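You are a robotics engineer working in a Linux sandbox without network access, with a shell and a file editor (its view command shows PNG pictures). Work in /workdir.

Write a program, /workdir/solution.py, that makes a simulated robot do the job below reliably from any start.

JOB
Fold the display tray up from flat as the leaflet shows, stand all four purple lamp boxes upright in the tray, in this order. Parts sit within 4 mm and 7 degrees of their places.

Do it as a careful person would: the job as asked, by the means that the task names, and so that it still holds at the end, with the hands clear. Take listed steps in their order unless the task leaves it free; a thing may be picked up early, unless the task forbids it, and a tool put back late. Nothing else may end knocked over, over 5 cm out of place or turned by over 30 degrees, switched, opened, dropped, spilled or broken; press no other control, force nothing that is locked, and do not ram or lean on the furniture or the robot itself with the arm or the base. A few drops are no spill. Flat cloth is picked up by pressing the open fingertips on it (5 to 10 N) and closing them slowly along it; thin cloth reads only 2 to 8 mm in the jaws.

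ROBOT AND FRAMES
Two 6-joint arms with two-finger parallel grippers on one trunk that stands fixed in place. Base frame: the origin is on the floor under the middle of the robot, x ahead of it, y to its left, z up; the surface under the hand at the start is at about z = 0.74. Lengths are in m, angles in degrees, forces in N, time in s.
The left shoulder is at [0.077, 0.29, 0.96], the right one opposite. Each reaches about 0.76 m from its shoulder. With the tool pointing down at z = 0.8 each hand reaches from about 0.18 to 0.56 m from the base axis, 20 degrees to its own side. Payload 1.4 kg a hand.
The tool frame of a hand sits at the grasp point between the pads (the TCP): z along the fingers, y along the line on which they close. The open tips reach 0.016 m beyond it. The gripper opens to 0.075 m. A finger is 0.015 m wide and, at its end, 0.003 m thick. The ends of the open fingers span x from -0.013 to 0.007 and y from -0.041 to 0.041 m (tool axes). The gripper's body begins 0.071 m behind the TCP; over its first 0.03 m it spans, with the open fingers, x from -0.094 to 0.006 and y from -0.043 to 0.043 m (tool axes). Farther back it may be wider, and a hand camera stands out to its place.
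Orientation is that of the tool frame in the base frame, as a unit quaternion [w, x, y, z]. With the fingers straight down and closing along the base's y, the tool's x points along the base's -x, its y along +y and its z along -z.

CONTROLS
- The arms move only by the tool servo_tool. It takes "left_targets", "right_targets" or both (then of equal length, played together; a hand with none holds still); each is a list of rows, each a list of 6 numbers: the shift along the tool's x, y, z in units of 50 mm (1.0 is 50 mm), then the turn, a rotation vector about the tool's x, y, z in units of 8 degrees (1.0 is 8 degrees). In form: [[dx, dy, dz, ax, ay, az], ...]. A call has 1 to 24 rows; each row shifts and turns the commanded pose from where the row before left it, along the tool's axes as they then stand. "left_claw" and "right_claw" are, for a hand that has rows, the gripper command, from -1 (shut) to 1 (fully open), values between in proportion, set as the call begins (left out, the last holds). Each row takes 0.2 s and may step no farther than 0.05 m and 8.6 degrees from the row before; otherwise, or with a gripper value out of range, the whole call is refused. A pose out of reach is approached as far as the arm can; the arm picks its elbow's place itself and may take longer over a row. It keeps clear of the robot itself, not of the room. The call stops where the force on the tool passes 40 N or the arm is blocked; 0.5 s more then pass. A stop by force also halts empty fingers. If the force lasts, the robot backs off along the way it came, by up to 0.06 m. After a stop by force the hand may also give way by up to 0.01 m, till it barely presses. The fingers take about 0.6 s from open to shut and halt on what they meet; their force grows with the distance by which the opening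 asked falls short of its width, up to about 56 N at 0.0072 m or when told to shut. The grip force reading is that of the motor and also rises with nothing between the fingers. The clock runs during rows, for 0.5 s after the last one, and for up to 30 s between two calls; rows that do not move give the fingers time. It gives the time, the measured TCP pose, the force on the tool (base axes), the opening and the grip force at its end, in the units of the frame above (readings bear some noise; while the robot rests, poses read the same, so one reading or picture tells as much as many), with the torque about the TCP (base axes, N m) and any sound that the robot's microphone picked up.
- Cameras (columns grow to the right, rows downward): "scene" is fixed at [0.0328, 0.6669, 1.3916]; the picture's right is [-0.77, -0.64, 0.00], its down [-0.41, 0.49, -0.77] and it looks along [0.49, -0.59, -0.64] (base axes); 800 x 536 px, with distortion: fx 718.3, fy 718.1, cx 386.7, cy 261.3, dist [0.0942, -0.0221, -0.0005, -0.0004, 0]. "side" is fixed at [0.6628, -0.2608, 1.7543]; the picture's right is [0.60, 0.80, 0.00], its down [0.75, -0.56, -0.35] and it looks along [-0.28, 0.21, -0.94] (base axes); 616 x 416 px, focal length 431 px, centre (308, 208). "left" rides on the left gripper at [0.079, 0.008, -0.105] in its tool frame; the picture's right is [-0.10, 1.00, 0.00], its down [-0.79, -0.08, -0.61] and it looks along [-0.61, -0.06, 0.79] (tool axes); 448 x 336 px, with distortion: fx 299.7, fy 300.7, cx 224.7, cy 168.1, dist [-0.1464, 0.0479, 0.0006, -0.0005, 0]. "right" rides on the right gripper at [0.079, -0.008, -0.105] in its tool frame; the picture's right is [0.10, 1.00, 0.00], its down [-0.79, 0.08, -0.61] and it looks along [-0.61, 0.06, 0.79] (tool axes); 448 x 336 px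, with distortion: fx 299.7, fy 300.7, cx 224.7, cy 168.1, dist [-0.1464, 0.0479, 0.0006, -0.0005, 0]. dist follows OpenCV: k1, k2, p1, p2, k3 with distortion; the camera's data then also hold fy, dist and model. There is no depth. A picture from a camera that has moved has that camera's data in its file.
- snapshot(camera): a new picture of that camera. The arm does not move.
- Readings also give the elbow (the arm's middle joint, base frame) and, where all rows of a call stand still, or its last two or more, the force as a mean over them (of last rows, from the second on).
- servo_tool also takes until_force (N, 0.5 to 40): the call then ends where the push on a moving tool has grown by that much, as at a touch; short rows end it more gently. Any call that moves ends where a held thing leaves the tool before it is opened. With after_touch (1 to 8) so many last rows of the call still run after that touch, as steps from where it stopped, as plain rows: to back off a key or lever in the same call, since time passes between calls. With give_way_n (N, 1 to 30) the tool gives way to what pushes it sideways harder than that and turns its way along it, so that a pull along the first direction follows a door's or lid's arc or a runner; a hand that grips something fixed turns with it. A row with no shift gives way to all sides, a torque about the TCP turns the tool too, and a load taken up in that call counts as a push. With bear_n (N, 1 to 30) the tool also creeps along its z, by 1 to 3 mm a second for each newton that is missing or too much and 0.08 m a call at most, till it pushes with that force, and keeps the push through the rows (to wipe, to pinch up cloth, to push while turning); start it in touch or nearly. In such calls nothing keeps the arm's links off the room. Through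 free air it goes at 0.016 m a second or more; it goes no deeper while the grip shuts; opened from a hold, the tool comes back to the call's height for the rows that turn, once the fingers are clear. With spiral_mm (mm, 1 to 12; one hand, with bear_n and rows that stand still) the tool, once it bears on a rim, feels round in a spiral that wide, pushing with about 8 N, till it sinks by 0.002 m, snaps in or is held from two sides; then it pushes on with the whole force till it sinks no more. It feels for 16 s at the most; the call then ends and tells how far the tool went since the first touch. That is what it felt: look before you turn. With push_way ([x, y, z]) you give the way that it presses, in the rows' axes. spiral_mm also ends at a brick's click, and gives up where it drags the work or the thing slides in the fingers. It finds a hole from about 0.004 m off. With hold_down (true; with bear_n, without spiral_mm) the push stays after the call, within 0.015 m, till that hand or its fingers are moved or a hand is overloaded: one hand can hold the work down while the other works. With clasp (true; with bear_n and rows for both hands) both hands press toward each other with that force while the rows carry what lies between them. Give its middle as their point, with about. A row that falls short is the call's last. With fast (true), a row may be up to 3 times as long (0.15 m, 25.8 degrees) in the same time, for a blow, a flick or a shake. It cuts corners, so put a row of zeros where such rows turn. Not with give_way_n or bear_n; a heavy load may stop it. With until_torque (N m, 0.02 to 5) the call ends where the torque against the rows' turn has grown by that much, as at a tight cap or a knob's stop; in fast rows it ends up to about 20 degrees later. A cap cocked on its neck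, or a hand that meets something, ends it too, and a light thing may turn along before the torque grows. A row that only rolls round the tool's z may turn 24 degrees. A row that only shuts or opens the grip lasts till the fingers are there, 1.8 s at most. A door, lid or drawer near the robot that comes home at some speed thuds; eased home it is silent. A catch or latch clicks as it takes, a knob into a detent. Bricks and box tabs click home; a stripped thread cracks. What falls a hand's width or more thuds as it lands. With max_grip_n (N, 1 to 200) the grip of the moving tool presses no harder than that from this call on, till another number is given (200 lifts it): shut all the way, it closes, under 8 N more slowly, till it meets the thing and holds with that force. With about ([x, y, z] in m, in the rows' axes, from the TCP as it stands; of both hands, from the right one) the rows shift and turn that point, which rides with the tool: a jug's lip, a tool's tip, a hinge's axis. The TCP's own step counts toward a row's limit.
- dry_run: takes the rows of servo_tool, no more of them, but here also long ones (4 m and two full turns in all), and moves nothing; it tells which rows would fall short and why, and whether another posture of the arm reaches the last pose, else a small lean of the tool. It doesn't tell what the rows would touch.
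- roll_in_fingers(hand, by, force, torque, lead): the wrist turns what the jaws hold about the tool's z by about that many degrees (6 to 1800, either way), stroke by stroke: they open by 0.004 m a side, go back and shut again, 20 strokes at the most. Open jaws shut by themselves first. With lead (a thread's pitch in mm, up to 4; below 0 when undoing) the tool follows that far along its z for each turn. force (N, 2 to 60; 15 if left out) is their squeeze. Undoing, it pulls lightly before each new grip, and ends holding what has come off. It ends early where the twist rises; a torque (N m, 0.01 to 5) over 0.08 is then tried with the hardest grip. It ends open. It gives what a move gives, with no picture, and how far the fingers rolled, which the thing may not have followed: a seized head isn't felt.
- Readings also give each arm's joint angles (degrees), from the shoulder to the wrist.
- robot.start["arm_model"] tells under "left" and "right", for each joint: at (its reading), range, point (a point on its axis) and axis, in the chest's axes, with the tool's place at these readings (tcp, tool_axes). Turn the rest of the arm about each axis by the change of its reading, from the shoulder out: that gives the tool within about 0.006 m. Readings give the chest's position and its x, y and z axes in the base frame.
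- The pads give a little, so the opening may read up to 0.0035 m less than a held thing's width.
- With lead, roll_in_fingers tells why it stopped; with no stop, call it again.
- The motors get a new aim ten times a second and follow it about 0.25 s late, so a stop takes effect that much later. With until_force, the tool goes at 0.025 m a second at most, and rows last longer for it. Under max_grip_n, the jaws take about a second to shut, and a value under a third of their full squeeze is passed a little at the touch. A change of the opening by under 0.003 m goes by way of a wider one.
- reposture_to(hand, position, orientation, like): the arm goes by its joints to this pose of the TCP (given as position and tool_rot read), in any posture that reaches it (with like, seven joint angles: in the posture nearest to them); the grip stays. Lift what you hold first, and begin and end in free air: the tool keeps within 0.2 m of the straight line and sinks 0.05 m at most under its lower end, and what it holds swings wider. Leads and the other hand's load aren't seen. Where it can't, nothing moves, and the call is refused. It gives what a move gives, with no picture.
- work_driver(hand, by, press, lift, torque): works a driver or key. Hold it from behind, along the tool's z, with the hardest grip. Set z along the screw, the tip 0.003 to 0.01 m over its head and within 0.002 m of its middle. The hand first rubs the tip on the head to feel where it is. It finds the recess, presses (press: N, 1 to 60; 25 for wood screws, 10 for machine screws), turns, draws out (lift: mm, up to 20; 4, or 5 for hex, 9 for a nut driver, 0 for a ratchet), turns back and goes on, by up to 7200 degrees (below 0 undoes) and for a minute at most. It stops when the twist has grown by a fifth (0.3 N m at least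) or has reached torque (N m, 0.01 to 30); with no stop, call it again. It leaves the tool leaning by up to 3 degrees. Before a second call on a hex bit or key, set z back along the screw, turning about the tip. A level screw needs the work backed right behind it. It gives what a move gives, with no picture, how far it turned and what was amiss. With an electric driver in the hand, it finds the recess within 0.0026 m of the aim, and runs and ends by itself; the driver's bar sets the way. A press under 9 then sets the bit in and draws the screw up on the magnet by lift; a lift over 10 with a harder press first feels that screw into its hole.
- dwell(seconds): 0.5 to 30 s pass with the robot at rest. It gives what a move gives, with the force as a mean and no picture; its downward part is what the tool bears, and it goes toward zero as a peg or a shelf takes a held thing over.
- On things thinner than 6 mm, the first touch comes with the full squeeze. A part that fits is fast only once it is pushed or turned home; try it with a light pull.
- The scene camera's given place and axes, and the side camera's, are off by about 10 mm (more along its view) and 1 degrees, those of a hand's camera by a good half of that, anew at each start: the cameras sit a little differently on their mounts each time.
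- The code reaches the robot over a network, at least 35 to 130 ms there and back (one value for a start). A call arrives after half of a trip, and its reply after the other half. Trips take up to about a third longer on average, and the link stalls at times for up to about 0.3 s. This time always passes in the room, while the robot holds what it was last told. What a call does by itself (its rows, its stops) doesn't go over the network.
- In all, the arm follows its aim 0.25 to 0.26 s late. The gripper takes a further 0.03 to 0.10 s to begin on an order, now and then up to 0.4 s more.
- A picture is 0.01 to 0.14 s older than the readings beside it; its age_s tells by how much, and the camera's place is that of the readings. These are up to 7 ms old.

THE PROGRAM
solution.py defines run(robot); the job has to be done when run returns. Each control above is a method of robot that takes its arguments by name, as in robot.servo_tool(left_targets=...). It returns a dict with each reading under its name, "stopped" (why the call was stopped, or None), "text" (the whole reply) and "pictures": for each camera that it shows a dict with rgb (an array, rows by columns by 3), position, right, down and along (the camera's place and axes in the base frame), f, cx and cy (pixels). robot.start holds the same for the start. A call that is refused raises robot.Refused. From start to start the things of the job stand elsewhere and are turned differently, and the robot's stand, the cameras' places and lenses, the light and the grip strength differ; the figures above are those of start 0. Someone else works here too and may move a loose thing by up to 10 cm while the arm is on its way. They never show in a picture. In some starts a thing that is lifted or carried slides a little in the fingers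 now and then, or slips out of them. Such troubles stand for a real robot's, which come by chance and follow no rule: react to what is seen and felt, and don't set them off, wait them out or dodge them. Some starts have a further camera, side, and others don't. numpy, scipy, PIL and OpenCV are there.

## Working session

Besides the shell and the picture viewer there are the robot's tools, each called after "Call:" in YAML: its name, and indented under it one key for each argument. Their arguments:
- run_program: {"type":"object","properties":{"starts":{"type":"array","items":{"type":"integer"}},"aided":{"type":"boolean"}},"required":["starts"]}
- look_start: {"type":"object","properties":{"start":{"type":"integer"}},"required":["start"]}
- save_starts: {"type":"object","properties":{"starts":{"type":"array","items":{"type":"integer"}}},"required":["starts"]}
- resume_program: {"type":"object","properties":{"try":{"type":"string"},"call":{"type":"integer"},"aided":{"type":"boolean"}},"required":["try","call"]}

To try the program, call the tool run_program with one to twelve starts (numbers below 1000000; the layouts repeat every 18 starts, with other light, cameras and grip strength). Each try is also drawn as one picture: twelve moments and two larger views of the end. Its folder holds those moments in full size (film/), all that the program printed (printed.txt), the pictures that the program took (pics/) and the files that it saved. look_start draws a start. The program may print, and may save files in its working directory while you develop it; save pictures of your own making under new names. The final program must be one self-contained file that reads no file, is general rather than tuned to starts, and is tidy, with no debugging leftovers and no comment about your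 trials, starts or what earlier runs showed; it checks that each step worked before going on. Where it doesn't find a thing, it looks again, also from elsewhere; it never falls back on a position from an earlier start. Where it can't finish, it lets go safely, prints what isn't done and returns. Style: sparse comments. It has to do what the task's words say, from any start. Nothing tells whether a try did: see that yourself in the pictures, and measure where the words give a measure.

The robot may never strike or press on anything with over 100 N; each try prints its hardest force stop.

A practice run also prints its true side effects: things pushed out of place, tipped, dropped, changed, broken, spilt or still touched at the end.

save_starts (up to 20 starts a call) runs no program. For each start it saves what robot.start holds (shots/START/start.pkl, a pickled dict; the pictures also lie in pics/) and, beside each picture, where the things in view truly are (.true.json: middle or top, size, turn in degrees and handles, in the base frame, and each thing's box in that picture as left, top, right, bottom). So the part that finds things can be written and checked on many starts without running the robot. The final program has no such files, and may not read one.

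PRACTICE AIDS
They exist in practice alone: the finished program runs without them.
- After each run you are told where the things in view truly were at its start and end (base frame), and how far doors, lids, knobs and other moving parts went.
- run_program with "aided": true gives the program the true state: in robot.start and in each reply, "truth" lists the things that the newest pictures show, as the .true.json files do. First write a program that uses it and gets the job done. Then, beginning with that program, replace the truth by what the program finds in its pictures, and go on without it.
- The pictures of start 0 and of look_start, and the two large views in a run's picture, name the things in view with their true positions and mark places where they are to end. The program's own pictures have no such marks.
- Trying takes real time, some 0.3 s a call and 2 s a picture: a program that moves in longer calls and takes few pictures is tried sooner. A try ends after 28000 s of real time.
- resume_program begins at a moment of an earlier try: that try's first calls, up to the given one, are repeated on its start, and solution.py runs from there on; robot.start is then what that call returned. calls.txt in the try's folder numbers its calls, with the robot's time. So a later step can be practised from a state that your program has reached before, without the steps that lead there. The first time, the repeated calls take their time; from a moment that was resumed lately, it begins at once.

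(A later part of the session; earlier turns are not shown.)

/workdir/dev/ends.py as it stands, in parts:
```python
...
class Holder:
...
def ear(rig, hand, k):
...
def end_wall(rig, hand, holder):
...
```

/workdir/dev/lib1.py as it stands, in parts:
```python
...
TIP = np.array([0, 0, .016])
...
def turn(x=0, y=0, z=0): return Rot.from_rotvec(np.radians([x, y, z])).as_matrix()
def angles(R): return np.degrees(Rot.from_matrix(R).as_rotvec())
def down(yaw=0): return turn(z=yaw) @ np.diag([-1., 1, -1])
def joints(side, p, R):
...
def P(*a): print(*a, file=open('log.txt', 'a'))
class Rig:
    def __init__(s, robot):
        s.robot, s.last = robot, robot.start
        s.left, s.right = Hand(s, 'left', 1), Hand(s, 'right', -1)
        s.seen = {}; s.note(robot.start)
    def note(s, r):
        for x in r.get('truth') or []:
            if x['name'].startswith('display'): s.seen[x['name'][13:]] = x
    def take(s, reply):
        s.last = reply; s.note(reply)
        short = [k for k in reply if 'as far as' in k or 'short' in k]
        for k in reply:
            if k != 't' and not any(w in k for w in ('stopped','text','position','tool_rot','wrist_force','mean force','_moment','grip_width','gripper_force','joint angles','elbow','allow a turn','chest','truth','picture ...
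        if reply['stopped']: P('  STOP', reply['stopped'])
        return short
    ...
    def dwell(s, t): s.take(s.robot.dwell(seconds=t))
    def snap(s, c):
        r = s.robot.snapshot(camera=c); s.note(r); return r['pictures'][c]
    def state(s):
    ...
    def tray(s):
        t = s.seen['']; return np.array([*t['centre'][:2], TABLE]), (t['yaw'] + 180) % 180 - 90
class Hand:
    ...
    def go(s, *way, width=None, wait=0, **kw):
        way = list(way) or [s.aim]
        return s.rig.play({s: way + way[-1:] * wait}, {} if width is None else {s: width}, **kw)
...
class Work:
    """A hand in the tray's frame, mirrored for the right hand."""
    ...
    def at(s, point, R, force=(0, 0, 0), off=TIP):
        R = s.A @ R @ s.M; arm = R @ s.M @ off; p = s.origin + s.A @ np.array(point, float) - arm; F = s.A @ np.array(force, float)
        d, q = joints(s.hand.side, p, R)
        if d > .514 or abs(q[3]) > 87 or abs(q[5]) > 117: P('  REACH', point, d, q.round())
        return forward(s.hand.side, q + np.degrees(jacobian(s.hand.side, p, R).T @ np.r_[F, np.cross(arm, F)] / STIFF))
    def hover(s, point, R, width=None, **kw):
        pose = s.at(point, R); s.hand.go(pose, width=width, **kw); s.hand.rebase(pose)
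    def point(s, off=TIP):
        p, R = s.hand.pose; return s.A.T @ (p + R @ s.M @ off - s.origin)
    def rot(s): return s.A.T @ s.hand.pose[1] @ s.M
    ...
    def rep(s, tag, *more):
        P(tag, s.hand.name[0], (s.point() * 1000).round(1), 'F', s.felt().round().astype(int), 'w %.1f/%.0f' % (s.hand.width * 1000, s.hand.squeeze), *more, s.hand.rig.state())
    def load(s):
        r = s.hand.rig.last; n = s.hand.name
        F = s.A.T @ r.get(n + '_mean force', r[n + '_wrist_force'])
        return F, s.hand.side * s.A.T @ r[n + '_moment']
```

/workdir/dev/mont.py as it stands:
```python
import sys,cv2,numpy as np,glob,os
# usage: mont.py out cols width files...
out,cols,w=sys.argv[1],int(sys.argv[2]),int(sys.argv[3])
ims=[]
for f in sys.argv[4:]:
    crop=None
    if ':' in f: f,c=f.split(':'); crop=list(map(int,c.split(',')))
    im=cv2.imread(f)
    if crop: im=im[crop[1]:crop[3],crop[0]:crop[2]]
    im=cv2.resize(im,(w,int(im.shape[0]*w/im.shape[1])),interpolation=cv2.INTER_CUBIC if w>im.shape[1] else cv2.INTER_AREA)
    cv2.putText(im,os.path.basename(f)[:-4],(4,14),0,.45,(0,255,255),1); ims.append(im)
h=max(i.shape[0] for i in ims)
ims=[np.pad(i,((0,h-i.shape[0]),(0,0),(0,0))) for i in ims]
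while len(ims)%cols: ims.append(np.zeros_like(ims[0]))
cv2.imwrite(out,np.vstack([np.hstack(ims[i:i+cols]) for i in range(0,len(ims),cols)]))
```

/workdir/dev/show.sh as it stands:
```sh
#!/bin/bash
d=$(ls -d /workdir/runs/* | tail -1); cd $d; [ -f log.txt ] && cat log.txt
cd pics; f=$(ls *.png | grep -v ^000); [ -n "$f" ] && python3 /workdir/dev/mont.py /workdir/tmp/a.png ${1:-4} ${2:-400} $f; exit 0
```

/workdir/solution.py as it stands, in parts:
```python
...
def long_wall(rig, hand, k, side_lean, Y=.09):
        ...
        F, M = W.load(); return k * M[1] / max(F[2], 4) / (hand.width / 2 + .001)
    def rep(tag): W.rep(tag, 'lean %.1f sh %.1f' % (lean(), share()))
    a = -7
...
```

View /workdir/start0/pics/000_scene.png

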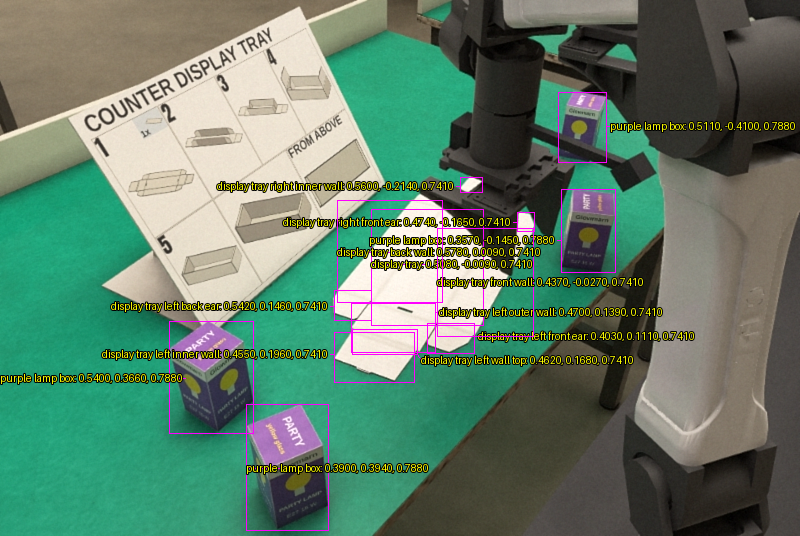

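```bash
cd /workdir/runs; ls | tail -8; d=$(ls -d /workdir/runs/* | tail -1); ls $d $d/film | head -40; cat $d/log.txt; cat /workdir/shots/17/pics/000_scene.true.json | head -c 5000
```

```text
021_start17
022_start35
022_start53
022_start71
023_start35
024_start17
025_start17
026_start17
/workdir/runs/026_start17:
calls.txt
film
film.png
log.txt
pics
printed.txt
solution.py

/workdir/runs/026_start17/film:
00_0s.png
01_5s.png
02_5s.png
03_11s.png
04_20s.png
05_20s.png
06_26s.png
07_26s.png
08_34s.png
09_41s.png
10_41s.png
11_45s.png
hover l [74.5 89.6 23.5] F [ 0  0 -2] w 65.9/0 lean -6.6 sh 0.8  T[0.376, -0.001, -3, 0]
land l [71.5 92.6  2.5] F [  0   0 -12] w 65.7/0 lean -6.9 sh -1.2  T[0.376, -0.001, -3, 0]
lev l [70.8 91.4  1.5] F [  0   0 -12] w 65.9/0 lean -3.7 sh 1.0  T[0.376, -0.001, -3, 0]
cl l [69.9 91.   1.3] F [  0   0 -11] w 54.0/0 lean -3.8 sh 1.0  T[0.375, -0.001, -3, 0]
sq l [68.9 91.9  0.3] F [  0   0 -23] w 52.9/13 lean -4.0 sh 0.7  T[0.375, -0.001, -3, 0]
rock l [67.  91.3  5.5] F [  3   0 -22] w 52.5/10 lean 11.3 sh 1.3 bw=17 T[0.375, -0.001, -3, 0]
rock l [56.1 92.1  6.2] F [ -2   1 -13] w 32.8/0 lean 33.0 sh -0.1 bw=9 T[0.374, -0.001, -3, 0]
open l [81.6 92.1 11. ] F [-1 -1 -8] w 71.6/0 lean 15.3 sh 0.5 bw=9 T[0.376, 0.0, -4, 0]
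land l [70.  91.9  2.2] F [ 1  0 -5] w 71.8/0 lean -3.1 sh 1.0 bw=9 T[0.375, 0.0, -4, 0]
close l [76.3 90.1 18.6] F [  2   0 -13] w 16.2/58 lean -2.2 sh 5.3 bw=30 T[0.368, -0.002, -3, 0]
lean l [55.4 88.9 36.5] F [ 4  0 -9] w 12.6/58 lean 34.6 sh 6.3 bw=73 T[0.368, -0.002, -3, 0]
  EXTRA left hand out of reach, approached as far as the arm can row 1 (row 1: the arm can't take that pose from this posture; short by 0.0 m and 3.0 degrees)
open l [56.9 90.9 45. ] F [0 0 0] w 71.8/0 lean -5.9 sh 0.2 bw=37 T[0.355, -0.002, 0, 0]
land l [83.1 88.4  0.6] F [  2   0 -13] w 72.0/2 lean -3.8 sh 0.9 bw=33 lbe=2 low=3 T[0.364, -0.002, 0, 33]
close l [76.9 88.4  1.8] F [  3   0 -16] w 0.0/44 lean -5.6 sh 7.0 bw=32 lbe=2 T[0.371, -0.006, 4, 32]
{"time_s": 0.0, "things": [{"name": "display tray", "centre": [0.376, -0.001, 0.741], "size": [0.251, 0.093, 0.003], "yaw": -93.0, "tilt": 0, "foot_top_z": [0.74, 0.743], "box": [346, 248, 437, 350]}, {"name": "purple lamp box", "centre": [0.528, 0.413, 0.788], "size": [0.054, 0.054, 0.097], "yaw": 162.0, "tilt": 0, "foot_top_z": [0.74, 0.837], "box": [336, 125, 362, 170]}, {"name": "purple lamp box", "centre": [0.399, 0.424, 0.788], "size": [0.054, 0.054, 0.097], "yaw": 149.0, "tilt": 0, "foot_top_z": [0.74, 0.837], "box": [295, 161, 317, 186]}, {"name": "purple lamp box", "centre": [0.563, -0.213, 0.788], "size": [0.054, 0.054, 0.097], "yaw": -125.0, "tilt": 0, "foot_top_z": [0.74, 0.837], "box": [500, 292, 540, 335]}, {"name": "purple lamp box", "centre": [0.601, -0.044, 0.788], "size": [0.054, 0.054, 0.097], "yaw": 166.0, "tilt": 0, "foot_top_z": [0.74, 0.837], "box": [461, 227, 500, 274]}, {"name": "display tray left inner wall", "centre": [0.388, 0.21, 0.741], "handles": [[0.389, 0.229, 0.741]], "moves": "turns", "axis": [1.0, -0.05, 0.0],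 "pivot": [0.386, 0.185, 0.741], "now": -0.0, "shut_open": [90.0, 0.0], "box": [327, 218, 366, 247]}, {"name": "display tray left wall top", "centre": [0.386, 0.181, 0.741], "moves": "turns", "axis": [1.0, -0.05, 0.0], "pivot": [0.386, 0.178, 0.741], "now": -0.0, "shut_open": [90.0, 0.0], "box": [335, 232, 367, 248]}, {"name": "display tray left front ear", "centre": [0.313, 0.145, 0.741], "handles": [[0.317, 0.16, 0.741]], "moves": "turns", "axis": [1.0, -0.05, 0.0], "pivot": [0.309, 0.126, 0.741], "now": 0.0, "shut_open": [90.0, 0.0], "box": [325, 254, 345, 275]}, {"name": "display tray left outer wall", "centre": [0.385, 0.152, 0.741], "moves": "turns", "axis": [1.0, -0.05, 0.0], "pivot": [0.383, 0.125, 0.741], "now": 0.0, "shut_open": [90.0, 0.0], "box": [335, 232, 379, 265]}, {"name": "display tray left back ear", "centre": [0.455, 0.138, 0.741], "handles": [[0.453, 0.152, 0.741]], "moves": "turns", "axis": [1.0, -0.05, 0.0], "pivot": [0.457, 0.118, 0.741], "now": 0.0, "shut_open": [90.0, 0.0], "box": [373, 231, 396, 248]}, {"name": "display tray front wall", "centre": [0.303, 0.003, 0.741], "moves": "turns", "axis": [0.05, 1.0, 0.0], "pivot": [0.33, 0.002, 0.741], "now": -0.0, "shut_open": [90.0, 0.0], "box": [327, 266, 401, 361]}, {"name": "display tray right inner wall", "centre": [0.365, -0.212, 0.741], "handles": [[0.364, -0.23, 0.741]], "moves": "turns", "axis": [-1.0, 0.05, 0.0], "pivot": [0.366, -0.186, 0.741], "now": -0.0, "shut_open": [90.0, 0.0], "box": [418, 351, 466, 393]}, {"name": "display tray back wall", "centre": [0.449, -0.005, 0.741], "moves": "turns", "axis": [-0.05, -1.0, 0.0], "pivot": [0.423, -0.003, 0.741], "now": -0.0, "shut_open": [90.0, 0.0], "box": [379, 240, 456, 327]}, {"name": "display tray right wall top", "centre": [0.366, -0.183, 0.741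], "moves": "turns", "axis": [-1.0, 0.05, 0.0], "pivot": [0.367, -0.179, 0.741], "now": -0.0, "shut_open": [90.0, 0.0], "box": [416, 349, 452, 373]}, {"name": "display tray right outer wall", "centre": [0.368, -0.153, 0.741], "moves": "turns", "axis": [-1.0, 0.05, 0.0], "pivot": [0.369, -0.126, 0.741], "now": 0.0, "shut_open": [90.0, 0.0], "box": [402, 329, 452, 371]}, {"name": "display tray right front ear", "centre": [0.297, -0.139, 0.741], "handles": [[0.3, -0.154, 0.741]], "moves": "turns", "axis": [-1.0, 0.05, 0.0], "pivot": [0.296, -0.119, 0.741], "now": 0.0, "shut_open": [90.0, 0.0], "box": [381, 349, 409, 373]}]}
```

```bash
cd /workdir/runs/026_start17; cut -c1-330 calls.txt | tail -12; cat printed.txt | head -20
```

```text
12 20.2 s servo_tool
13 21.5 s servo_tool
14 23.2 s servo_tool
15 24.8 s servo_tool
16 26.2 s servo_tool
17 27.9 s servo_tool
18 34.1 s servo_tool
19 36.5 s servo_tool
20 38.6 s servo_tool
21 41.0 s servo_tool
22 42.7 s servo_tool
23 44.7 s servo_tool
```

View /workdir/runs/026_start17/film.png

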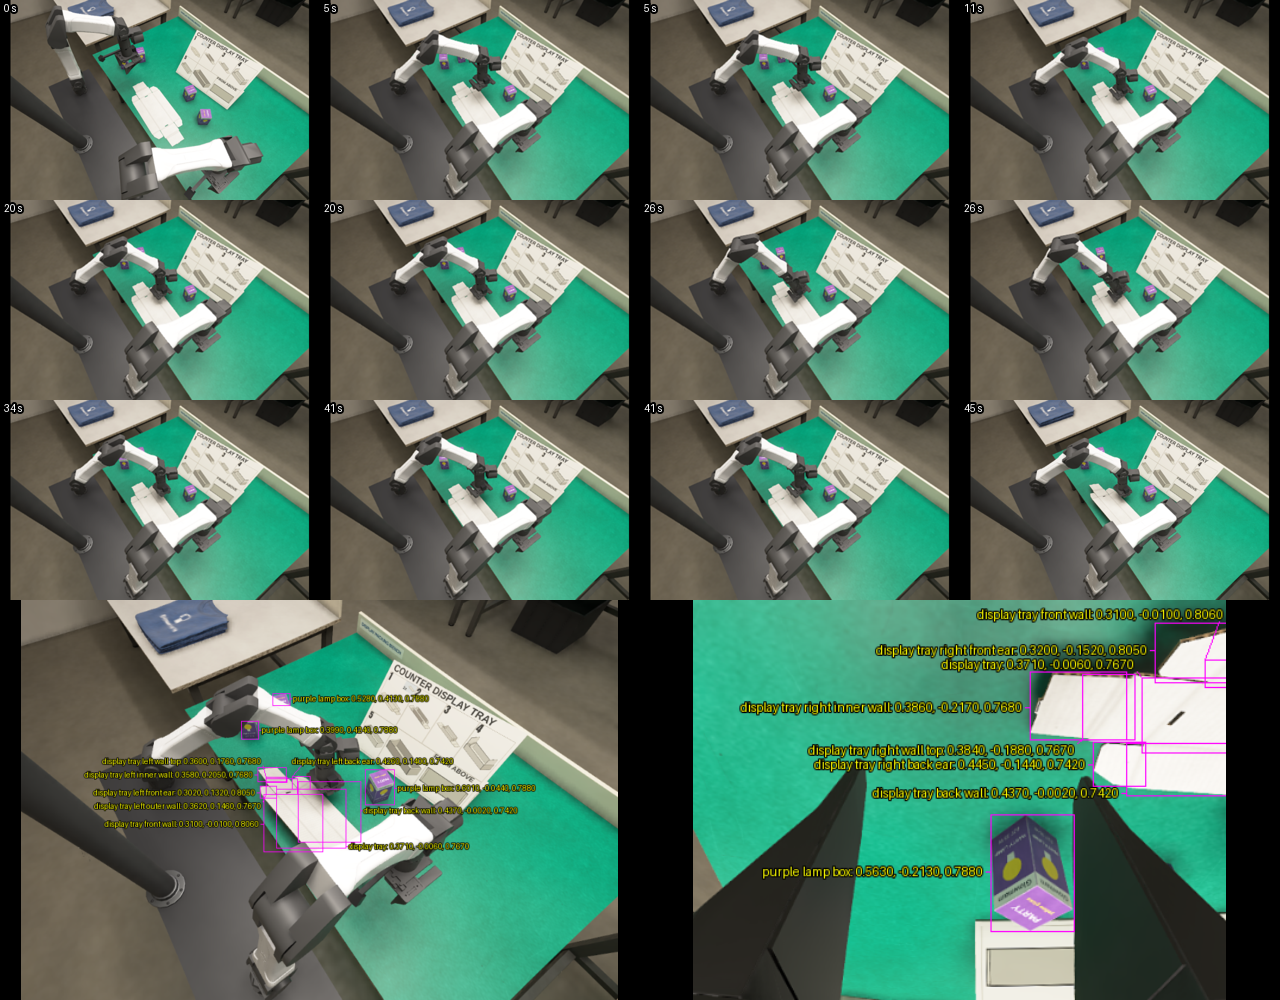

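```bash
cd /workdir/dev; python3 - <<'E'
s=open('lib1.py').read()
s=s.replace("""P('  EXTRA', k, reply[k])""","""P('  EXTRA', k, reply[k], [(joints(h.side, *h.aim)[1].round(1), reply[h.name + '_joint angles']) for h in (s.left, s.right) if h.name in k])""")
s=s.replace("P(tag, s.hand.name[0],","P('%d/%.0f' % (s.hand.rig.calls, s.hand.rig.last['t']), tag, s.hand.name[0],")
s=s.replace("s.last = reply; s.note(reply)\n","s.last = reply; s.note(reply); s.calls += 1\n")
s=s.replace("s.seen = {}; s.note","s.seen = {}; s.calls = 0; s.note")
s=s.replace("r = s.robot.snapshot(camera=c); s.note(r)","r = s.robot.snapshot(camera=c); s.calls += 1; s.note(r)")
open('lib1.py','w').write(s)
E
cat > wall.py <<'E'
CREASE = .0465
class Wall:
    def __init__(s, rig, hand, k, side_lean, Y):
        s.rig, s.hand, s.k, s.Y = rig, hand, k, Y
        s.R0 = turn(x=-side_lean) @ down(-90); s.level = -3.; s.look()
    def look(s):
        s.W = Work(s.hand, *s.rig.tray())
        return s.rig.seen['back wall' if s.k > 0 else 'front wall']['now']
    def R(s, a): return turn(y=-s.k * a) @ s.R0
    def lean(s): return -s.k * angles(s.W.rot() @ s.R0.T)[1]
    def inner(s, w=None): return TIP + [.004, -s.k * ((w or s.hand.width) / 2 + .001), 0]
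    def share(s):
        F, M = s.W.load(); return s.k * M[1] / max(F[2], 4) / (s.hand.width / 2 + .001)
    def rep(s, tag): s.W.rep(tag, 'lean %.1f sh %.1f' % (s.lean(), s.share()))
    def start(s):
        W, hand, k, R = s.W, s.hand, s.k, s.R
        a = s.level - 4; mid = [k * .072, s.Y]
        hand.go(W.at([*mid, .02], R(a)), width=.066, max_grip_n=200)
        hand.go(W.at([*mid, .003], R(a), [0, 0, -3]), step=.008)
        mid = W.point()[:2]
        def press(*fs, **kw): hand.go(*[W.at([*mid, .002], R(a), [0, 0, -f]) for f in fs], **kw)
        press(6, 9, 12); s.rep('land')
        while s.share() < 0 and a < 8:
            a += 1.2 if s.share() < -.7 else .6; press(12)
        s.level = a; a -= .4; press(12, width=.054); s.rep('cl')
        mid = W.point()[:2]
        press(15, 19, 23)
        while s.share() < .7 and a < s.level + 3:
            a += .5; press(23)
        hand.go(wait=4, width=0, max_grip_n=14); s.rep('sq')
        near = s.inner(); n = W.point(near); n[2] = .002
        hand.go(*[W.at(n, R(a + b), [0, 0, -22], near) for b in (3, 9, 16)]); s.rep('rock')
        if hand.width > .044:
            hand.go(*[W.at(n, R(a + b), [0, 0, -19], near) for b in (24, 32, 39)], wait=2); s.rep('rock')
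            hand.go(*[W.at(n, R(a + b), [0, 0, -10], near) for b in (29, 22, 16)])
        hand.go(W.at(n + [0, 0, .004], R(a + 16), off=near), width=.072, wait=1, max_grip_n=200)
    def fold(s):
        W, hand, k, R, level = s.W, s.hand, s.k, s.R, s.level
        c = np.array([k * CREASE, s.Y, .0015]); up = level + 2.5
        near = s.inner(.072); n = c - [k * .011, 0, -.001]
        hand.go(W.at(n + [0, 0, .05], R(level), off=near), W.at(n + [0, 0, .012], R(level), off=near), width=.072)
        hand.go(W.at(n + [0, 0, .004], R(level), off=near), W.at(n, R(level), [0, 0, -3], near), W.at(n, R(level), [0, 0, -6], near)); s.rep('land')
        hand.go(width=0, wait=3); s.rep('close')
        if hand.width > .001:
            t = W.point(); flat = hand.width < .004
            if flat: c[0] = t[0] - k * t[2] * np.tan(np.radians(up - s.lean()))
            off = TIP + W.rot().T @ (c - t); a0 = s.lean(); top = up + 46 if flat else a0 + 38
            hand.go(*[W.at(c, R(b), [0, 0, -6], off) for b in np.linspace(a0, top, 8)], wait=1); s.rep('lean')
            if flat: s.rig.dwell(20); s.rep('held')
            hand.go(*[W.at(c, R(b), [0, 0, -3], off) for b in np.linspace(top, a0 if flat else top - 18, 8 if flat else 4)[1:]]); s.rep('back')
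            hand.go(width=.04 if flat else .072, wait=2); s.rep('open')
    def run(s):
        s.W.hover([s.k * .072, s.Y, .09], s.R(s.level), .066, max_grip_n=200)
        for _ in range(7):
            angle = s.look()
            if angle > 72: return True
            s.start() if angle < 6 else s.fold()
            s.hand.go(s.W.at(s.W.point() + [0, 0, .05], s.W.rot()))
            s.W.hover([s.k * .06, s.Y, .08], s.R(s.level)); s.rep('off')
def long_wall(rig, hand, k, side_lean, Y=.09): return Wall(rig, hand, k, side_lean, Y).run()
E
cat > e7.py <<'E'
def run(robot):
    rig = Rig(robot)
    rig.right.go((np.array([.35, -.3, .95]), down()))
    if not (long_wall(rig, rig.left, 1, 10) and long_wall(rig, rig.left, -1, 22, .1)): return
    rig.left.go((np.array([.35, .3, .9]), down())); P('calls', rig.calls)
E
cat lib1.py wall.py ends.py e7.py > ../solution.py
```

```text
(no output)
```

Call:
run_program:
  starts: [17]
  aided: true

```text
start 17: the program ran to its end; ended at 158 s after 84 calls; force stops 0; side effects: none; picture: runs/027_start17/film.png
truly, at the start (base frame, m): display tray middle [0.376, -0.001, 0.741], turned -93.0 degrees; purple lamp box middle [0.528, 0.413, 0.788], turned 162.0 degrees; purple lamp box middle [0.399, 0.424, 0.788], turned 149.0 degrees; purple lamp box middle [0.563, -0.213, 0.788], turned -125.0 degrees; purple lamp box middle [0.601, -0.044, 0.788], turned 166.0 degrees; display tray left inner wall middle [0.388, 0.21, 0.741], turned to -0.0 degrees (shut 90.0, open 0.0); display tray left wall top middle [0.386, 0.181, 0.741], turned to -0.0 degrees (shut 90.0, open 0.0); display tray left front ear middle [0.313, 0.145, 0.741], turned to 0.0 degrees (shut 90.0, open 0.0); display tray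 left outer wall middle [0.385, 0.152, 0.741], turned to 0.0 degrees (shut 90.0, open 0.0); display tray left back ear middle [0.455, 0.138, 0.741], turned to 0.0 degrees (shut 90.0, open 0.0); display tray front wall middle [0.303, 0.003, 0.741], turned to -0.0 degrees (shut 90.0, open 0.0); display tray right inner wall middle [0.365, -0.212, 0.741], turned to -0.0 degrees (shut 90.0, open 0.0); display tray back wall middle [0.449, -0.005, 0.741], turned to -0.0 degrees (shut 90.0, open 0.0); display tray right wall top middle [0.366, -0.183, 0.741], turned to -0.0 degrees (shut 90.0, open 0.0); display tray right outer wall middle [0.368, -0.153, 0.741], turned to 0.0 degrees (shut 90.0, open 0.0); display tray right front ear middle [0.297, -0.139, 0.741], turned to 0.0 degrees (shut 90.0, open 0.0)
truly, at the end (base frame, m): display tray middle [0.375, -0.009, 0.741], turned -92.0 degrees; purple lamp box middle [0.528, 0.413, 0.788], turned 162.0 degrees; purple lamp box middle [0.399, 0.424, 0.788], turned 149.0 degrees; purple lamp box middle [0.563, -0.213, 0.788], turned -125.0 degrees; purple lamp box middle [0.601, -0.044, 0.788], turned 166.0 degrees; display tray left inner wall middle [0.38, 0.202, 0.743], turned to 0.0 degrees (shut 90.0, open 0.0); display tray left wall top middle [0.38, 0.173, 0.742], turned to 0.1 degrees (shut 90.0, open 0.0); display tray left front ear middle [0.325, 0.134, 0.765], turned to -1.0 degrees (shut 90.0, open 0.0); display tray left outer wall middle [0.379, 0.143, 0.742], turned to 0.7 degrees (shut 90.0, open 0.0); display tray right inner wall middle [0.369, -0.221, 0.742], turned to 0.0 degrees (shut 90.0, open 0.0); display tray left back ear middle [0.432, 0.132, 0.765], turned to -1.1 degrees (shut 90.0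, open 0.0); display tray right wall top middle [0.37, -0.192, 0.742], turned to 0.0 degrees (shut 90.0, open 0.0); display tray right front ear middle [0.318, -0.15, 0.766], turned to 0.1 degrees (shut 90.0, open 0.0); display tray right back ear middle [0.425, -0.153, 0.765], turned to 0.0 degrees (shut 90.0, open 0.0); display tray right outer wall middle [0.371, -0.162, 0.742], turned to 0.0 degrees (shut 90.0, open 0.0); display tray front wall middle [0.321, -0.008, 0.767], turned to 74.0 degrees (shut 90.0, open 0.0)
truly, parts that move: display tray left inner wall turns from 90 (shut) to 0 (open) degrees: -0 at the start, -0.1 to -0 on the way, 0 at the end; display tray left wall top turns from 90 (shut) to 0 (open) degrees: -0 at the start, -0 to 0.1 on the way, 0.1 at the end; display tray left front ear turns from 90 (shut) to 0 (open) degrees: 0 at the start, -1 to 1.3 on the way, -1 at the end; display tray left outer wall turns from 90 (shut) to 0 (open) degrees: 0 at the start, 0 to 2.2 on the way, 0.7 at the end; display tray left back ear turns from 90 (shut) to 0 (open) degrees: 0 at the start, -1.2 to 0.1 on the way, -1.1 at the end; display tray front wall turns from 90 (shut) to 0 (open) degrees: -0 at the start, -0 to 125.4 on the way, 74 at the end; display tray right inner wall turns from 90 (shut) to 0 (open) degrees: -0 at the start, -0 to -0 on the way, 0 at the end; display tray back wall turns from 90 (shut) to 0 (open) degrees: -0 at the start, -0 to 126.1 on the way, 73.6 at the end
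```

```bash
/workdir/dev/show.sh
```

```text
6/9 land l [69.2 89.4  2.8] F [  0   0 -12] w 65.7/0 lean -6.9 sh -1.1  T[0.376, -0.001, -3, 0]
10/13 cl l [69.8 88.2  1.5] F [  0   0 -11] w 54.0/0 lean -3.6 sh 0.8  T[0.374, -0.001, -3, 0]
13/22 sq l [67.4 88.9 -0.1] F [  0   0 -23] w 52.5/9 lean -4.0 sh 0.9  T[0.374, -0.001, -3, 0]
14/23 rock l [65.5 88.   5.3] F [  2   0 -20] w 51.4/12 lean 11.7 sh 1.3 bw=18 T[0.374, -0.001, -3, 0]
15/25 rock l [60.6 89.1 10.4] F [ -3   1 -12] w 48.7/17 lean 34.6 sh 0.6 bw=40 T[0.374, -0.001, -3, 0]
20/31 off l [58.8 89.8 81.1] F [0 0 1] w 72.5/0 lean -3.0 sh -0.1 bw=15 T[0.373, -0.001, -3, 0]
22/33 land l [71.7 86.5  1.9] F [ 1  0 -6] w 72.5/1 lean -3.3 sh 1.0 bw=15 T[0.373, -0.001, -3, 0]
23/35 close l [73.3 85.2 21.5] F [  3  -1 -15] w 16.6/58 lean -3.6 sh 5.5 bw=41 T[0.368, -0.001, -3, 0]
24/37 lean l [35.9 83.5 30.4] F [  9   0 -14] w 2.1/58 lean 30.3 sh 8.1 bw=122 T[0.38, -0.004, -3, 0]
25/39 back l [56.7 82.8 36.2] F [ 3  0 -8] w 2.1/58 lean 15.4 sh 4.3 bw=107 T[0.393, -0.005, -3, 0]
26/40 open l [57.8 85.9 23.6] F [ 1  0 -2] w 71.6/0 lean 14.9 sh -0.3 bw=61 T[0.388, -0.005, -2, 0]
29/44 off l [59.8 89.5 81.7] F [0 0 0] w 71.6/0 lean -3.1 sh -0.1 bw=61 T[0.387, -0.005, -2, 0]
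31/46 land l [72.3 85.1  2.2] F [ 1  0 -6] w 71.6/0 lean -3.1 sh 0.9 bw=61 T[0.387, -0.005, -2, 0]
32/48 close l [49.7 86.5  3.4] F [ 3  0 -8] w 2.1/58 lean -8.2 sh 7.1 bw=83 T[0.389, -0.005, -2, 0]
33/50 lean l [46.8 84.2 12.9] F [  7  -1 -11] w 2.5/58 lean 44.4 sh 42.3 bw=123 fw=10 T[0.386, -0.005, -3, 10]
34/71 held l [46.5 83.1 10.6] F [  7  -1 -10] w 2.3/58 lean 44.6 sh 34.1 bw=126 fw=8 T[0.385, -0.006, -3, 8]
35/73 back l [48.4 84.   6. ] F [ 0  0 -4] w 2.1/58 lean -7.9 sh -3.1 bw=84 T[0.388, -0.007, -2, 1]
36/74 open l [41.8 85.9  4.5] F [ 1  0 -4] w 39.9/0 lean -9.8 sh -1.7 bw=75 T[0.388, -0.007, -2, 0]
39/77 off l [59.2 88.7 77.7] F [0 0 0] w 39.9/0 lean -3.9 sh 0.6 bw=75 T[0.387, -0.007, -2, 0]
44/83 land l [-77.6 105.4   4.3] F [  1  -1 -16] w 65.7/0 lean -6.7 sh -0.9 bw=75 T[0.387, -0.007, -2, 0]
54/92 cl l [-73.2 106.1   1.7] F [ -1   0 -11] w 54.2/2 lean -0.6 sh -0.1 bw=75 T[0.387, -0.007, -2, 0]
57/100 sq l [-73.8 108.4   0.3] F [ -1   0 -20] w 53.8/15 lean 0.2 sh 1.1 bw=75 T[0.387, -0.007, -2, 0]
58/102 rock l [-70.4 107.3  10.8] F [ -2   0 -19] w 53.1/12 lean 16.0 sh 1.7 bw=75 fw=18 T[0.387, -0.007, -2, 0]
59/104 rock l [-63.6 105.5  23.1] F [ -1  -1 -18] w 48.3/16 lean 38.9 sh 1.1 bw=74 fw=40 T[0.388, -0.007, -2, 0]
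64/109 off l [-60.  100.   79.1] F [0 0 0] w 72.2/0 lean 1.0 sh 0.1 bw=74 fw=16 T[0.388, -0.007, -2, 0]
66/112 land l [-77.9 100.8   3.4] F [ 0 -1 -6] w 72.2/0 lean 2.0 sh 0.7 bw=74 fw=16 T[0.388, -0.007, -2, 0]
67/113 close l [-76.   98.4  19.6] F [  1  -4 -18] w 18.1/58 lean 1.2 sh 4.6 bw=74 fw=37 T[0.394, -0.007, -1, 0]
68/116 lean l [-25.6  97.8  42.4] F [ -6  -2 -11] w 2.1/58 lean 31.2 sh 9.4 bw=74 fw=118 T[0.394, -0.008, -1, 0]
69/117 back l [-36.4  97.8  43.4] F [ -4  -3 -12] w 2.1/58 lean 14.9 sh 8.9 bw=74 fw=102 T[0.393, -0.008, -1, 0]
70/119 open l [-67.7 103.2  23. ] F [ 0 -1  0] w 71.4/0 lean 20.9 sh 0.3 bw=74 fw=59 T[0.394, -0.008, -2, 0]
73/122 off l [-59.6 100.   79.2] F [0 0 0] w 71.4/0 lean 1.1 sh -0.1 bw=74 fw=59 T[0.394, -0.008, -2, 0]
75/124 land l [-78.5  99.5   3.2] F [ 0 -1 -6] w 71.4/0 lean 1.9 sh 0.8 bw=74 fw=59 T[0.394, -0.008, -2, 0]
76/126 close l [-69.2  99.1   3.5] F [-2 -1 -4] w 2.1/58 lean -0.2 sh 24.5 bw=74 fw=87 T[0.375, -0.008, -1, 0]
  REACH [-0.069   0.1     0.0015] 0.48012270063200047 [-24.  74.  57.  90. -38.  72.]
77/128 lean l [-61.2  98.2  27.6] F [ -3  -2 -11] w 2.3/58 lean 47.8 sh 37.3 bw=74 fw=121 T[0.375, -0.008, -2, 11]
78/149 held l [-61.   98.   22.2] F [ -3  -2 -10] w 2.1/59 lean 47.6 sh 31.8 bw=74 fw=125 T[0.376, -0.009, -1, 8]
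79/151 back l [-67.8  98.4   5.4] F [ 0  0 -5] w 2.1/58 lean -0.1 sh 5.5 bw=74 fw=88 low=2 T[0.375, -0.009, -1, 2]
80/153 open l [-74.   99.6   3.3] F [ 1  0 -4] w 39.9/0 lean 1.2 sh 0.2 bw=74 fw=74 T[0.375, -0.009, -2, 0]
83/155 off l [-61.2 100.3  78.8] F [0 0 1] w 39.9/0 lean 0.9 sh 0.1 bw=74 fw=74 T[0.375, -0.009, -2, 0]
calls 84
```

```bash
cd /workdir/dev; cat > e7.py <<'E'
def run(robot):
    rig = Rig(robot)
    h = Holder(rig, rig.right)
    ear(rig, rig.left, 1); ear(rig, rig.left, -1)
    end_wall(rig, rig.left, h)
E
cat lib1.py wall.py ends.py e7.py > ../solution.py
```

```text
(no output)
```

Call:
resume_program:
  try: "027_start17"
  call: 84
  aided: true

```text
start 17: the program ran to its end; ended at 228 s after 40 calls; force stops 0; side effects: counter tray front is still touched; picture: runs/028_start17/film.png
truly, at the start (base frame, m): display tray middle [0.376, -0.001, 0.741], turned -93.0 degrees; purple lamp box middle [0.528, 0.413, 0.788], turned 162.0 degrees; purple lamp box middle [0.399, 0.424, 0.788], turned 149.0 degrees; purple lamp box middle [0.563, -0.213, 0.788], turned -125.0 degrees; purple lamp box middle [0.601, -0.044, 0.788], turned 166.0 degrees; display tray left inner wall middle [0.388, 0.21, 0.741], turned to -0.0 degrees (shut 90.0, open 0.0); display tray left wall top middle [0.386, 0.181, 0.741], turned to -0.0 degrees (shut 90.0, open 0.0); display tray left front ear middle [0.313, 0.145, 0.741], turned to 0.0 degrees (shut 90.0, open 0.0); display tray left outer wall middle [0.385, 0.152, 0.741], turned to 0.0 degrees (shut 90.0, open 0.0); display tray left back ear middle [0.455, 0.138, 0.741], turned to 0.0 degrees (shut 90.0, open 0.0); display tray front wall middle [0.303, 0.003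, 0.741], turned to -0.0 degrees (shut 90.0, open 0.0); display tray right inner wall middle [0.365, -0.212, 0.741], turned to -0.0 degrees (shut 90.0, open 0.0); display tray back wall middle [0.449, -0.005, 0.741], turned to -0.0 degrees (shut 90.0, open 0.0); display tray right wall top middle [0.366, -0.183, 0.741], turned to -0.0 degrees (shut 90.0, open 0.0); display tray right outer wall middle [0.368, -0.153, 0.741], turned to 0.0 degrees (shut 90.0, open 0.0); display tray right front ear middle [0.297, -0.139, 0.741], turned to 0.0 degrees (shut 90.0, open 0.0)
truly, at the end (base frame, m): display tray middle [0.377, -0.012, 0.741], turned -91.0 degrees; purple lamp box middle [0.515, 0.395, 0.788], turned -155.0 degrees; purple lamp box middle [0.399, 0.424, 0.788], turned 149.0 degrees; purple lamp box middle [0.563, -0.213, 0.788], turned -125.0 degrees; purple lamp box middle [0.601, -0.044, 0.788], turned 166.0 degrees; display tray front wall middle [0.329, -0.011, 0.768], turned to 87.0 degrees (shut 90.0, open 0.0); display tray left inner wall middle [0.38, 0.124, 0.798], turned to 60.6 degrees (shut 90.0, open 0.0); display tray left wall top middle [0.381, 0.148, 0.784], turned to 48.0 degrees (shut 90.0, open 0.0); display tray left front ear middle [0.352, 0.112, 0.767], turned to 87.5 degrees (shut 90.0, open 0.0); display tray left outer wall middle [0.38, 0.131, 0.761], turned to 48.0 degrees (shut 90.0, open 0.0); display tray left back ear middle [0.421, 0.117, 0.772], turned to 65.3 degrees (shut 90.0, open 0.0); display tray back wall middle [0.435, -0.014, 0.766], turned to 64.7 degrees (shut 90.0, open 0.0); display tray right front ear middle [0.326, -0.154, 0.766], turned to 0.1 degrees (shut 90.0, open 0.0); display tray right outer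 wall middle [0.374, -0.165, 0.742], turned to 0.9 degrees (shut 90.0, open 0.0); display tray right back ear middle [0.431, -0.156, 0.764], turned to 0.0 degrees (shut 90.0, open 0.0); display tray right wall top middle [0.373, -0.195, 0.742], turned to 1.3 degrees (shut 90.0, open 0.0)
truly, parts that move: display tray left inner wall turns from 90 (shut) to 0 (open) degrees: -0 at the start, -0.1 to 112.6 on the way, 60.6 at the end; display tray left wall top turns from 90 (shut) to 0 (open) degrees: -0 at the start, -0 to 91.1 on the way, 48 at the end; display tray left front ear turns from 90 (shut) to 0 (open) degrees: 0 at the start, -1 to 149.3 on the way, 87.5 at the end; display tray left outer wall turns from 90 (shut) to 0 (open) degrees: 0 at the start, 0 to 90.5 on the way, 48 at the end; display tray left back ear turns from 90 (shut) to 0 (open) degrees: 0 at the start, -1.2 to 94.9 on the way, 65.3 at the end; display tray front wall turns from 90 (shut) to 0 (open) degrees: -0 at the start, -0 to 125.4 on the way, 87 at the end; display tray right inner wall turns from 90 (shut) to 0 (open) degrees: -0 at the start, -0 to -0 on the way, 0 at the end; display tray back wall turns from 90 (shut) to 0 (open) degrees: -0 at the start, -0 to 126.1 on the way, 64.7 at the end
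```

```bash
/workdir/dev/show.sh
```

```text
5/166 hold r [-49.3  26.7  17.2] F [  0   0 -18] w 2.1/58 bw=74 fw=87 T[0.376, -0.008, -1, 0]
7/169 ear l [ 82.7 155.3  32.1] F [ 0  0 -2] w 0.0/44 bw=74 fw=87 T[0.376, -0.008, -1, 0]
8/170 push l [ 41.4 153.8  27.7] F [-1 -1 -1] w 0.0/44 bw=84 fw=87 lbe=30 T[0.376, -0.008, -1, 0]
9/172 push l [ 27.  133.7  29. ] F [ 0 -2 -2] w 0.0/43 bw=84 fw=87 lbe=79 T[0.376, -0.008, -1, 0]
10/173 push l [ 32.6 127.5  28.5] F [ 1 -5 -1] w 0.0/44 bw=78 fw=87 lbe=95 T[0.376, -0.008, -1, 0]
11/183 held l [ 33.4 126.9  28.5] F [ 1 -4 -1] w 0.0/44 bw=78 fw=87 lbe=95 T[0.376, -0.009, -1, 0]
12/185 off l [ 31.2 150.2  79.9] F [ 0 -1  0] w 0.0/44 bw=75 fw=87 lbe=55 T[0.376, -0.009, -1, 0]
14/188 ear l [-83.9 153.   31.8] F [-1 -1 -4] w 0.0/44 bw=75 fw=87 lbe=55 T[0.376, -0.009, -1, 0]
15/189 push l [-45.1 151.8  33.1] F [ 2 -1 -3] w 0.0/44 bw=75 fw=87 lbe=55 lfe=39 T[0.376, -0.009, -1, 0]
16/190 push l [-21.  131.7  31.9] F [ 1 -1 -1] w 0.0/44 bw=75 fw=87 lbe=55 lfe=83 T[0.376, -0.009, -1, 0]
17/192 push l [-30.9 109.8  32.1] F [-1 -2 -2] w 0.0/44 bw=75 fw=87 lbe=55 lfe=147 T[0.376, -0.009, -1, 0]
18/202 held l [-31.2 108.6  31.9] F [-1 -2 -2] w 0.0/44 bw=75 fw=87 lbe=55 lfe=149 T[0.376, -0.009, -1, 0]
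19/204 off l [-32.  152.6  80.5] F [0 0 1] w 0.0/44 bw=75 fw=87 lbe=55 lfe=89 T[0.376, -0.009, -1, 0]
  EXTRA the left forearm leant on something, up to 13 N  [(array([ 15.4,  51.4,  99. ,  48.2, -47.3,  24.6]), [-15.4, 48.9, 0.0, 99.6, 47.3, 43.6, -23.4])]
20/206 ready l [  2.  273.9  22.9] F [ 0 -2 -1] w 0.0/44 bw=75 fw=87 lbe=55 lfe=89 T[0.376, -0.009, -1, 0]
  EXTRA the left forearm leant on something, up to 8 N  [(array([ 15.4,  51.4,  99. ,  48.2, -47.3,  24.6]), [-15.5, 49.6, 0.0, 98.7, 47.8, 43.5, -23.9])]
21/210 tilt r [-47.2  28.4  35.6] F [ 0 -1  1] w 2.1/58 bw=75 fw=86 lbe=55 lfe=89 row=3 rwt=3 T[0.377, -0.01, -1, 7]
  EXTRA the left forearm leant on something, up to 7 N  [(array([  8.2,  48. , 105.6,  37.2, -49.1,  14.1]), [-8.8, 47.4, 0.0, 105.2, 37.3, 41.6, -14.1])]
22/211 under l [ -0.  227.7  16.2] F [ 0 -3 -2] w 0.0/44 bw=75 fw=86 lbe=55 lfe=89 row=3 rwt=3 T[0.377, -0.01, -1, 7]
24/213 lift l [ -5.4 210.4  41.3] F [ 0 -2 -1] w 0.0/44 bw=75 fw=87 lbe=55 lfe=89 liw=8 low=22 lwt=9 T[0.377, -0.012, -1, 0]
26/215 raise l [ -5.4 166.5  80.3] F [ 0 -1 -1] w 0.0/44 bw=65 fw=87 lbe=70 lfe=89 liw=13 low=54 lwt=14 T[0.377, -0.012, -1, 0]
27/216 up l [ -5.  161.4  88.8] F [ 0 -1 -1] w 49.6/0 bw=65 fw=87 lbe=84 lfe=89 liw=7 low=80 lwt=8 T[0.377, -0.012, -1, 0]
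29/218 roll l [ -5.  137.4  87.7] F [ 0 -2 -1] w 49.6/0 bw=65 fw=87 lbe=90 lfe=90 liw=10 low=90 lwt=13 T[0.377, -0.012, -1, 0]
30/219 roll l [ -5.3 121.4  75.9] F [ 0 -2 -1] w 49.6/0 bw=65 fw=87 lbe=90 lfe=90 liw=12 low=90 lwt=44 T[0.377, -0.012, -1, 0]
31/220 roll l [ -5.2 114.3  59.4] F [ 0 -2 -3] w 49.6/0 bw=65 fw=87 lbe=90 lfe=90 liw=12 low=90 lwt=76 T[0.377, -0.012, -1, 0]
32/221 roll l [ -4.9 116.1  46.6] F [ 0 -1 -7] w 49.6/0 bw=65 fw=87 lbe=90 lfe=90 liw=22 low=90 lwt=90 T[0.377, -0.012, -1, 0]
35/223 tuck l [ -1.9 111.7  26.7] F [ 0  0 -4] w 33.6/0 bw=65 fw=87 lbe=89 lfe=89 liw=50 low=88 lwt=91 T[0.377, -0.012, -1, 0]
36/224 pinch l [ -2.3 121.8  26.3] F [  0   0 -10] w 8.4/58 bw=65 fw=87 lbe=90 lfe=90 liw=113 low=90 lwt=67 T[0.377, -0.012, -1, 0]
38/226 open l [ -2.6 120.5  26.9] F [  0   0 -10] w 40.3/0 bw=65 fw=87 lbe=88 lfe=89 liw=86 low=87 lwt=65 T[0.377, -0.012, -1, 0]
39/228 off l [ -4.7 123.5  95.4] F [0 0 1] w 40.3/0 bw=65 fw=87 lbe=65 lfe=88 liw=61 low=48 lwt=48 T[0.377, -0.012, -1, 0]
```

View /workdir/tmp/a.png

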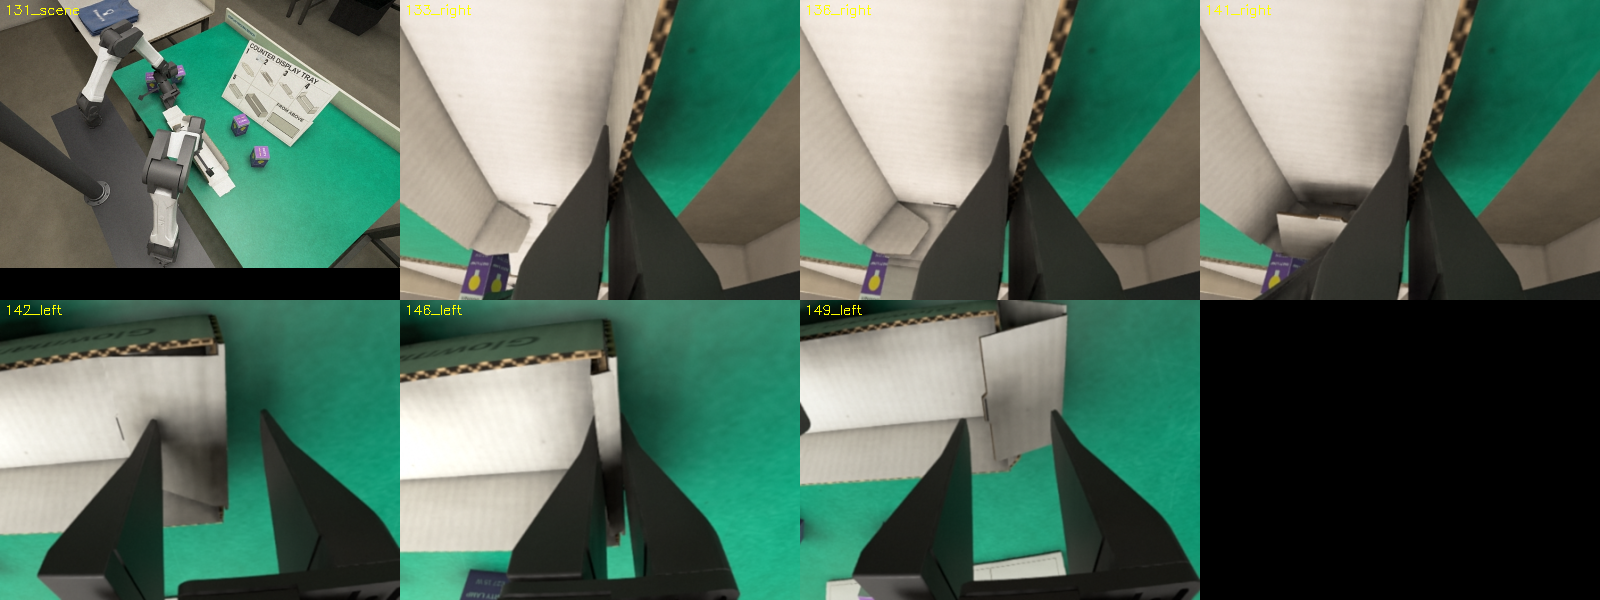

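```bash
cd /workdir/dev; cat >> wall.py <<'E'
def overfold(s, holds, top=50, z=.022):
    s.look(); W, hand, k, R = s.W, s.hand, s.k, s.R
    c = np.array([k * CREASE, s.Y, .0015]); up = s.level + 2.5
    W.hover([k * .052, s.Y, .08], R(up), .04, max_grip_n=200)
    hand.go(W.at([k * .052, s.Y, z], R(up))); hand.go(W.at([k * .048, s.Y, z], R(up)), width=0, wait=2); s.rep('close')
    t = W.point(); t[0] = c[0]
    off = TIP + W.rot().T @ (c - t)
    hand.go(*[W.at(c, R(b), [0, 0, -min(10, 3 + 2 * i)], off) for i, b in enumerate(np.linspace(up, up + top, 8))], wait=1); s.rep('lean')
    for t in holds: s.rig.dwell(t)
    s.rep('held')
    hand.go(*[W.at(c, R(b), [0, 0, -3], off) for b in np.linspace(up + top, up, 8)[1:]])
    hand.go(width=.04, wait=2); hand.go(W.at([k * .052, s.Y, .08], R(up))); s.rep('off')
E
cat > e7.py <<'E'
def run(robot):
    rig = Rig(robot)
    w = Wall(rig, rig.left, 1, 10, .09)
    overfold(w, [20]); overfold(w, [30, 30]); overfold(w, [30] * 4, 56); rig.dwell(30); w.rep('later')
E
cat lib1.py wall.py ends.py e7.py > ../solution.py
```

```text
(no output)
```

Call:
resume_program:
  try: "027_start17"
  call: 84
  aided: true

```text
start 17: the program ran to its end; ended at 431 s after 32 calls; force stops 0; side effects: none; picture: runs/029_start17/film.png
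truly, at the start (base frame, m): display tray middle [0.376, -0.001, 0.741], turned -93.0 degrees; purple lamp box middle [0.528, 0.413, 0.788], turned 162.0 degrees; purple lamp box middle [0.399, 0.424, 0.788], turned 149.0 degrees; purple lamp box middle [0.563, -0.213, 0.788], turned -125.0 degrees; purple lamp box middle [0.601, -0.044, 0.788], turned 166.0 degrees; display tray left inner wall middle [0.388, 0.21, 0.741], turned to -0.0 degrees (shut 90.0, open 0.0); display tray left wall top middle [0.386, 0.181, 0.741], turned to -0.0 degrees (shut 90.0, open 0.0); display tray left front ear middle [0.313, 0.145, 0.741], turned to 0.0 degrees (shut 90.0, open 0.0); display tray left outer wall middle [0.385, 0.152, 0.741], turned to 0.0 degrees (shut 90.0, open 0.0); display tray left back ear middle [0.455, 0.138, 0.741], turned to 0.0 degrees (shut 90.0, open 0.0); display tray front wall middle [0.303, 0.003, 0.741], turned to -0.0 degrees (shut 90.0, open 0.0); display tray right inner wall middle [0.365, -0.212, 0.741], turned to -0.0 degrees (shut 90.0, open 0.0); display tray back wall middle [0.449, -0.005, 0.741], turned to -0.0 degrees (shut 90.0, open 0.0); display tray right wall top middle [0.366, -0.183, 0.741], turned to -0.0 degrees (shut 90.0, open 0.0); display tray right outer wall middle [0.368, -0.153, 0.741], turned to 0.0 degrees (shut 90.0, open 0.0); display tray right front ear middle [0.297, -0.139, 0.741], turned to 0.0 degrees (shut 90.0, open 0.0)
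truly, at the end (base frame, m): display tray middle [0.361, -0.008, 0.741], turned -92.0 degrees; purple lamp box middle [0.528, 0.413, 0.788], turned 162.0 degrees; purple lamp box middle [0.399, 0.424, 0.788], turned 149.0 degrees; purple lamp box middle [0.563, -0.213, 0.788], turned -125.0 degrees; purple lamp box middle [0.601, -0.044, 0.788], turned 166.0 degrees; display tray left back ear middle [0.416, 0.133, 0.766], turned to -1.0 degrees (shut 90.0, open 0.0); display tray back wall middle [0.411, -0.009, 0.768], turned to 83.8 degrees (shut 90.0, open 0.0); display tray left outer wall middle [0.366, 0.145, 0.742], turned to 0.8 degrees (shut 90.0, open 0.0); display tray left wall top middle [0.367, 0.175, 0.742], turned to 0.0 degrees (shut 90.0, open 0.0); display tray left front ear middle [0.308, 0.137, 0.764], turned to -0.8 degrees (shut 90.0, open 0.0); display tray front wall middle [0.303, -0.006, 0.765], turned to 62.4 degrees (shut 90.0, open 0.0); display tray left inner wall middle [0.368, 0.204, 0.743], turned to -0.0 degrees (shut 90.0, open 0.0); display tray right inner wall middle [0.354, -0.219, 0.743], turned to 0.0 degrees (shut 90.0, open 0.0); display tray right wall top middle [0.355, -0.19, 0.742], turned to 0.1 degrees (shut 90.0, open 0.0); display tray right back ear middle [0.406, -0.151, 0.766], turned to -1.0 degrees (shut 90.0, open 0.0); display tray right front ear middle [0.299, -0.148, 0.764], turned to 0.1 degrees (shut 90.0, open 0.0)
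truly, parts that move: display tray left inner wall turns from 90 (shut) to 0 (open) degrees: -0 at the start, -0 to -0 on the way, -0 at the end; display tray left wall top turns from 90 (shut) to 0 (open) degrees: -0 at the start, -0 to -0 on the way, 0 at the end; display tray left front ear turns from 90 (shut) to 0 (open) degrees: 0 at the start, -1 to 0 on the way, -0.8 at the end; display tray left outer wall turns from 90 (shut) to 0 (open) degrees: 0 at the start, 0 to 1.7 on the way, 0.8 at the end; display tray left back ear turns from 90 (shut) to 0 (open) degrees: 0 at the start, -8.3 to 0 on the way, -1 at the end; display tray front wall turns from 90 (shut) to 0 (open) degrees: -0 at the start, -0 to 74 on the way, 62.4 at the end; display tray right inner wall turns from 90 (shut) to 0 (open) degrees: -0 at the start, -0 to 0.1 on the way, 0 at the end; display tray back wall turns from 90 (shut) to 0 (open) degrees: -0 at the start, -0 to 140.5 on the way, 83.8 at the end
```

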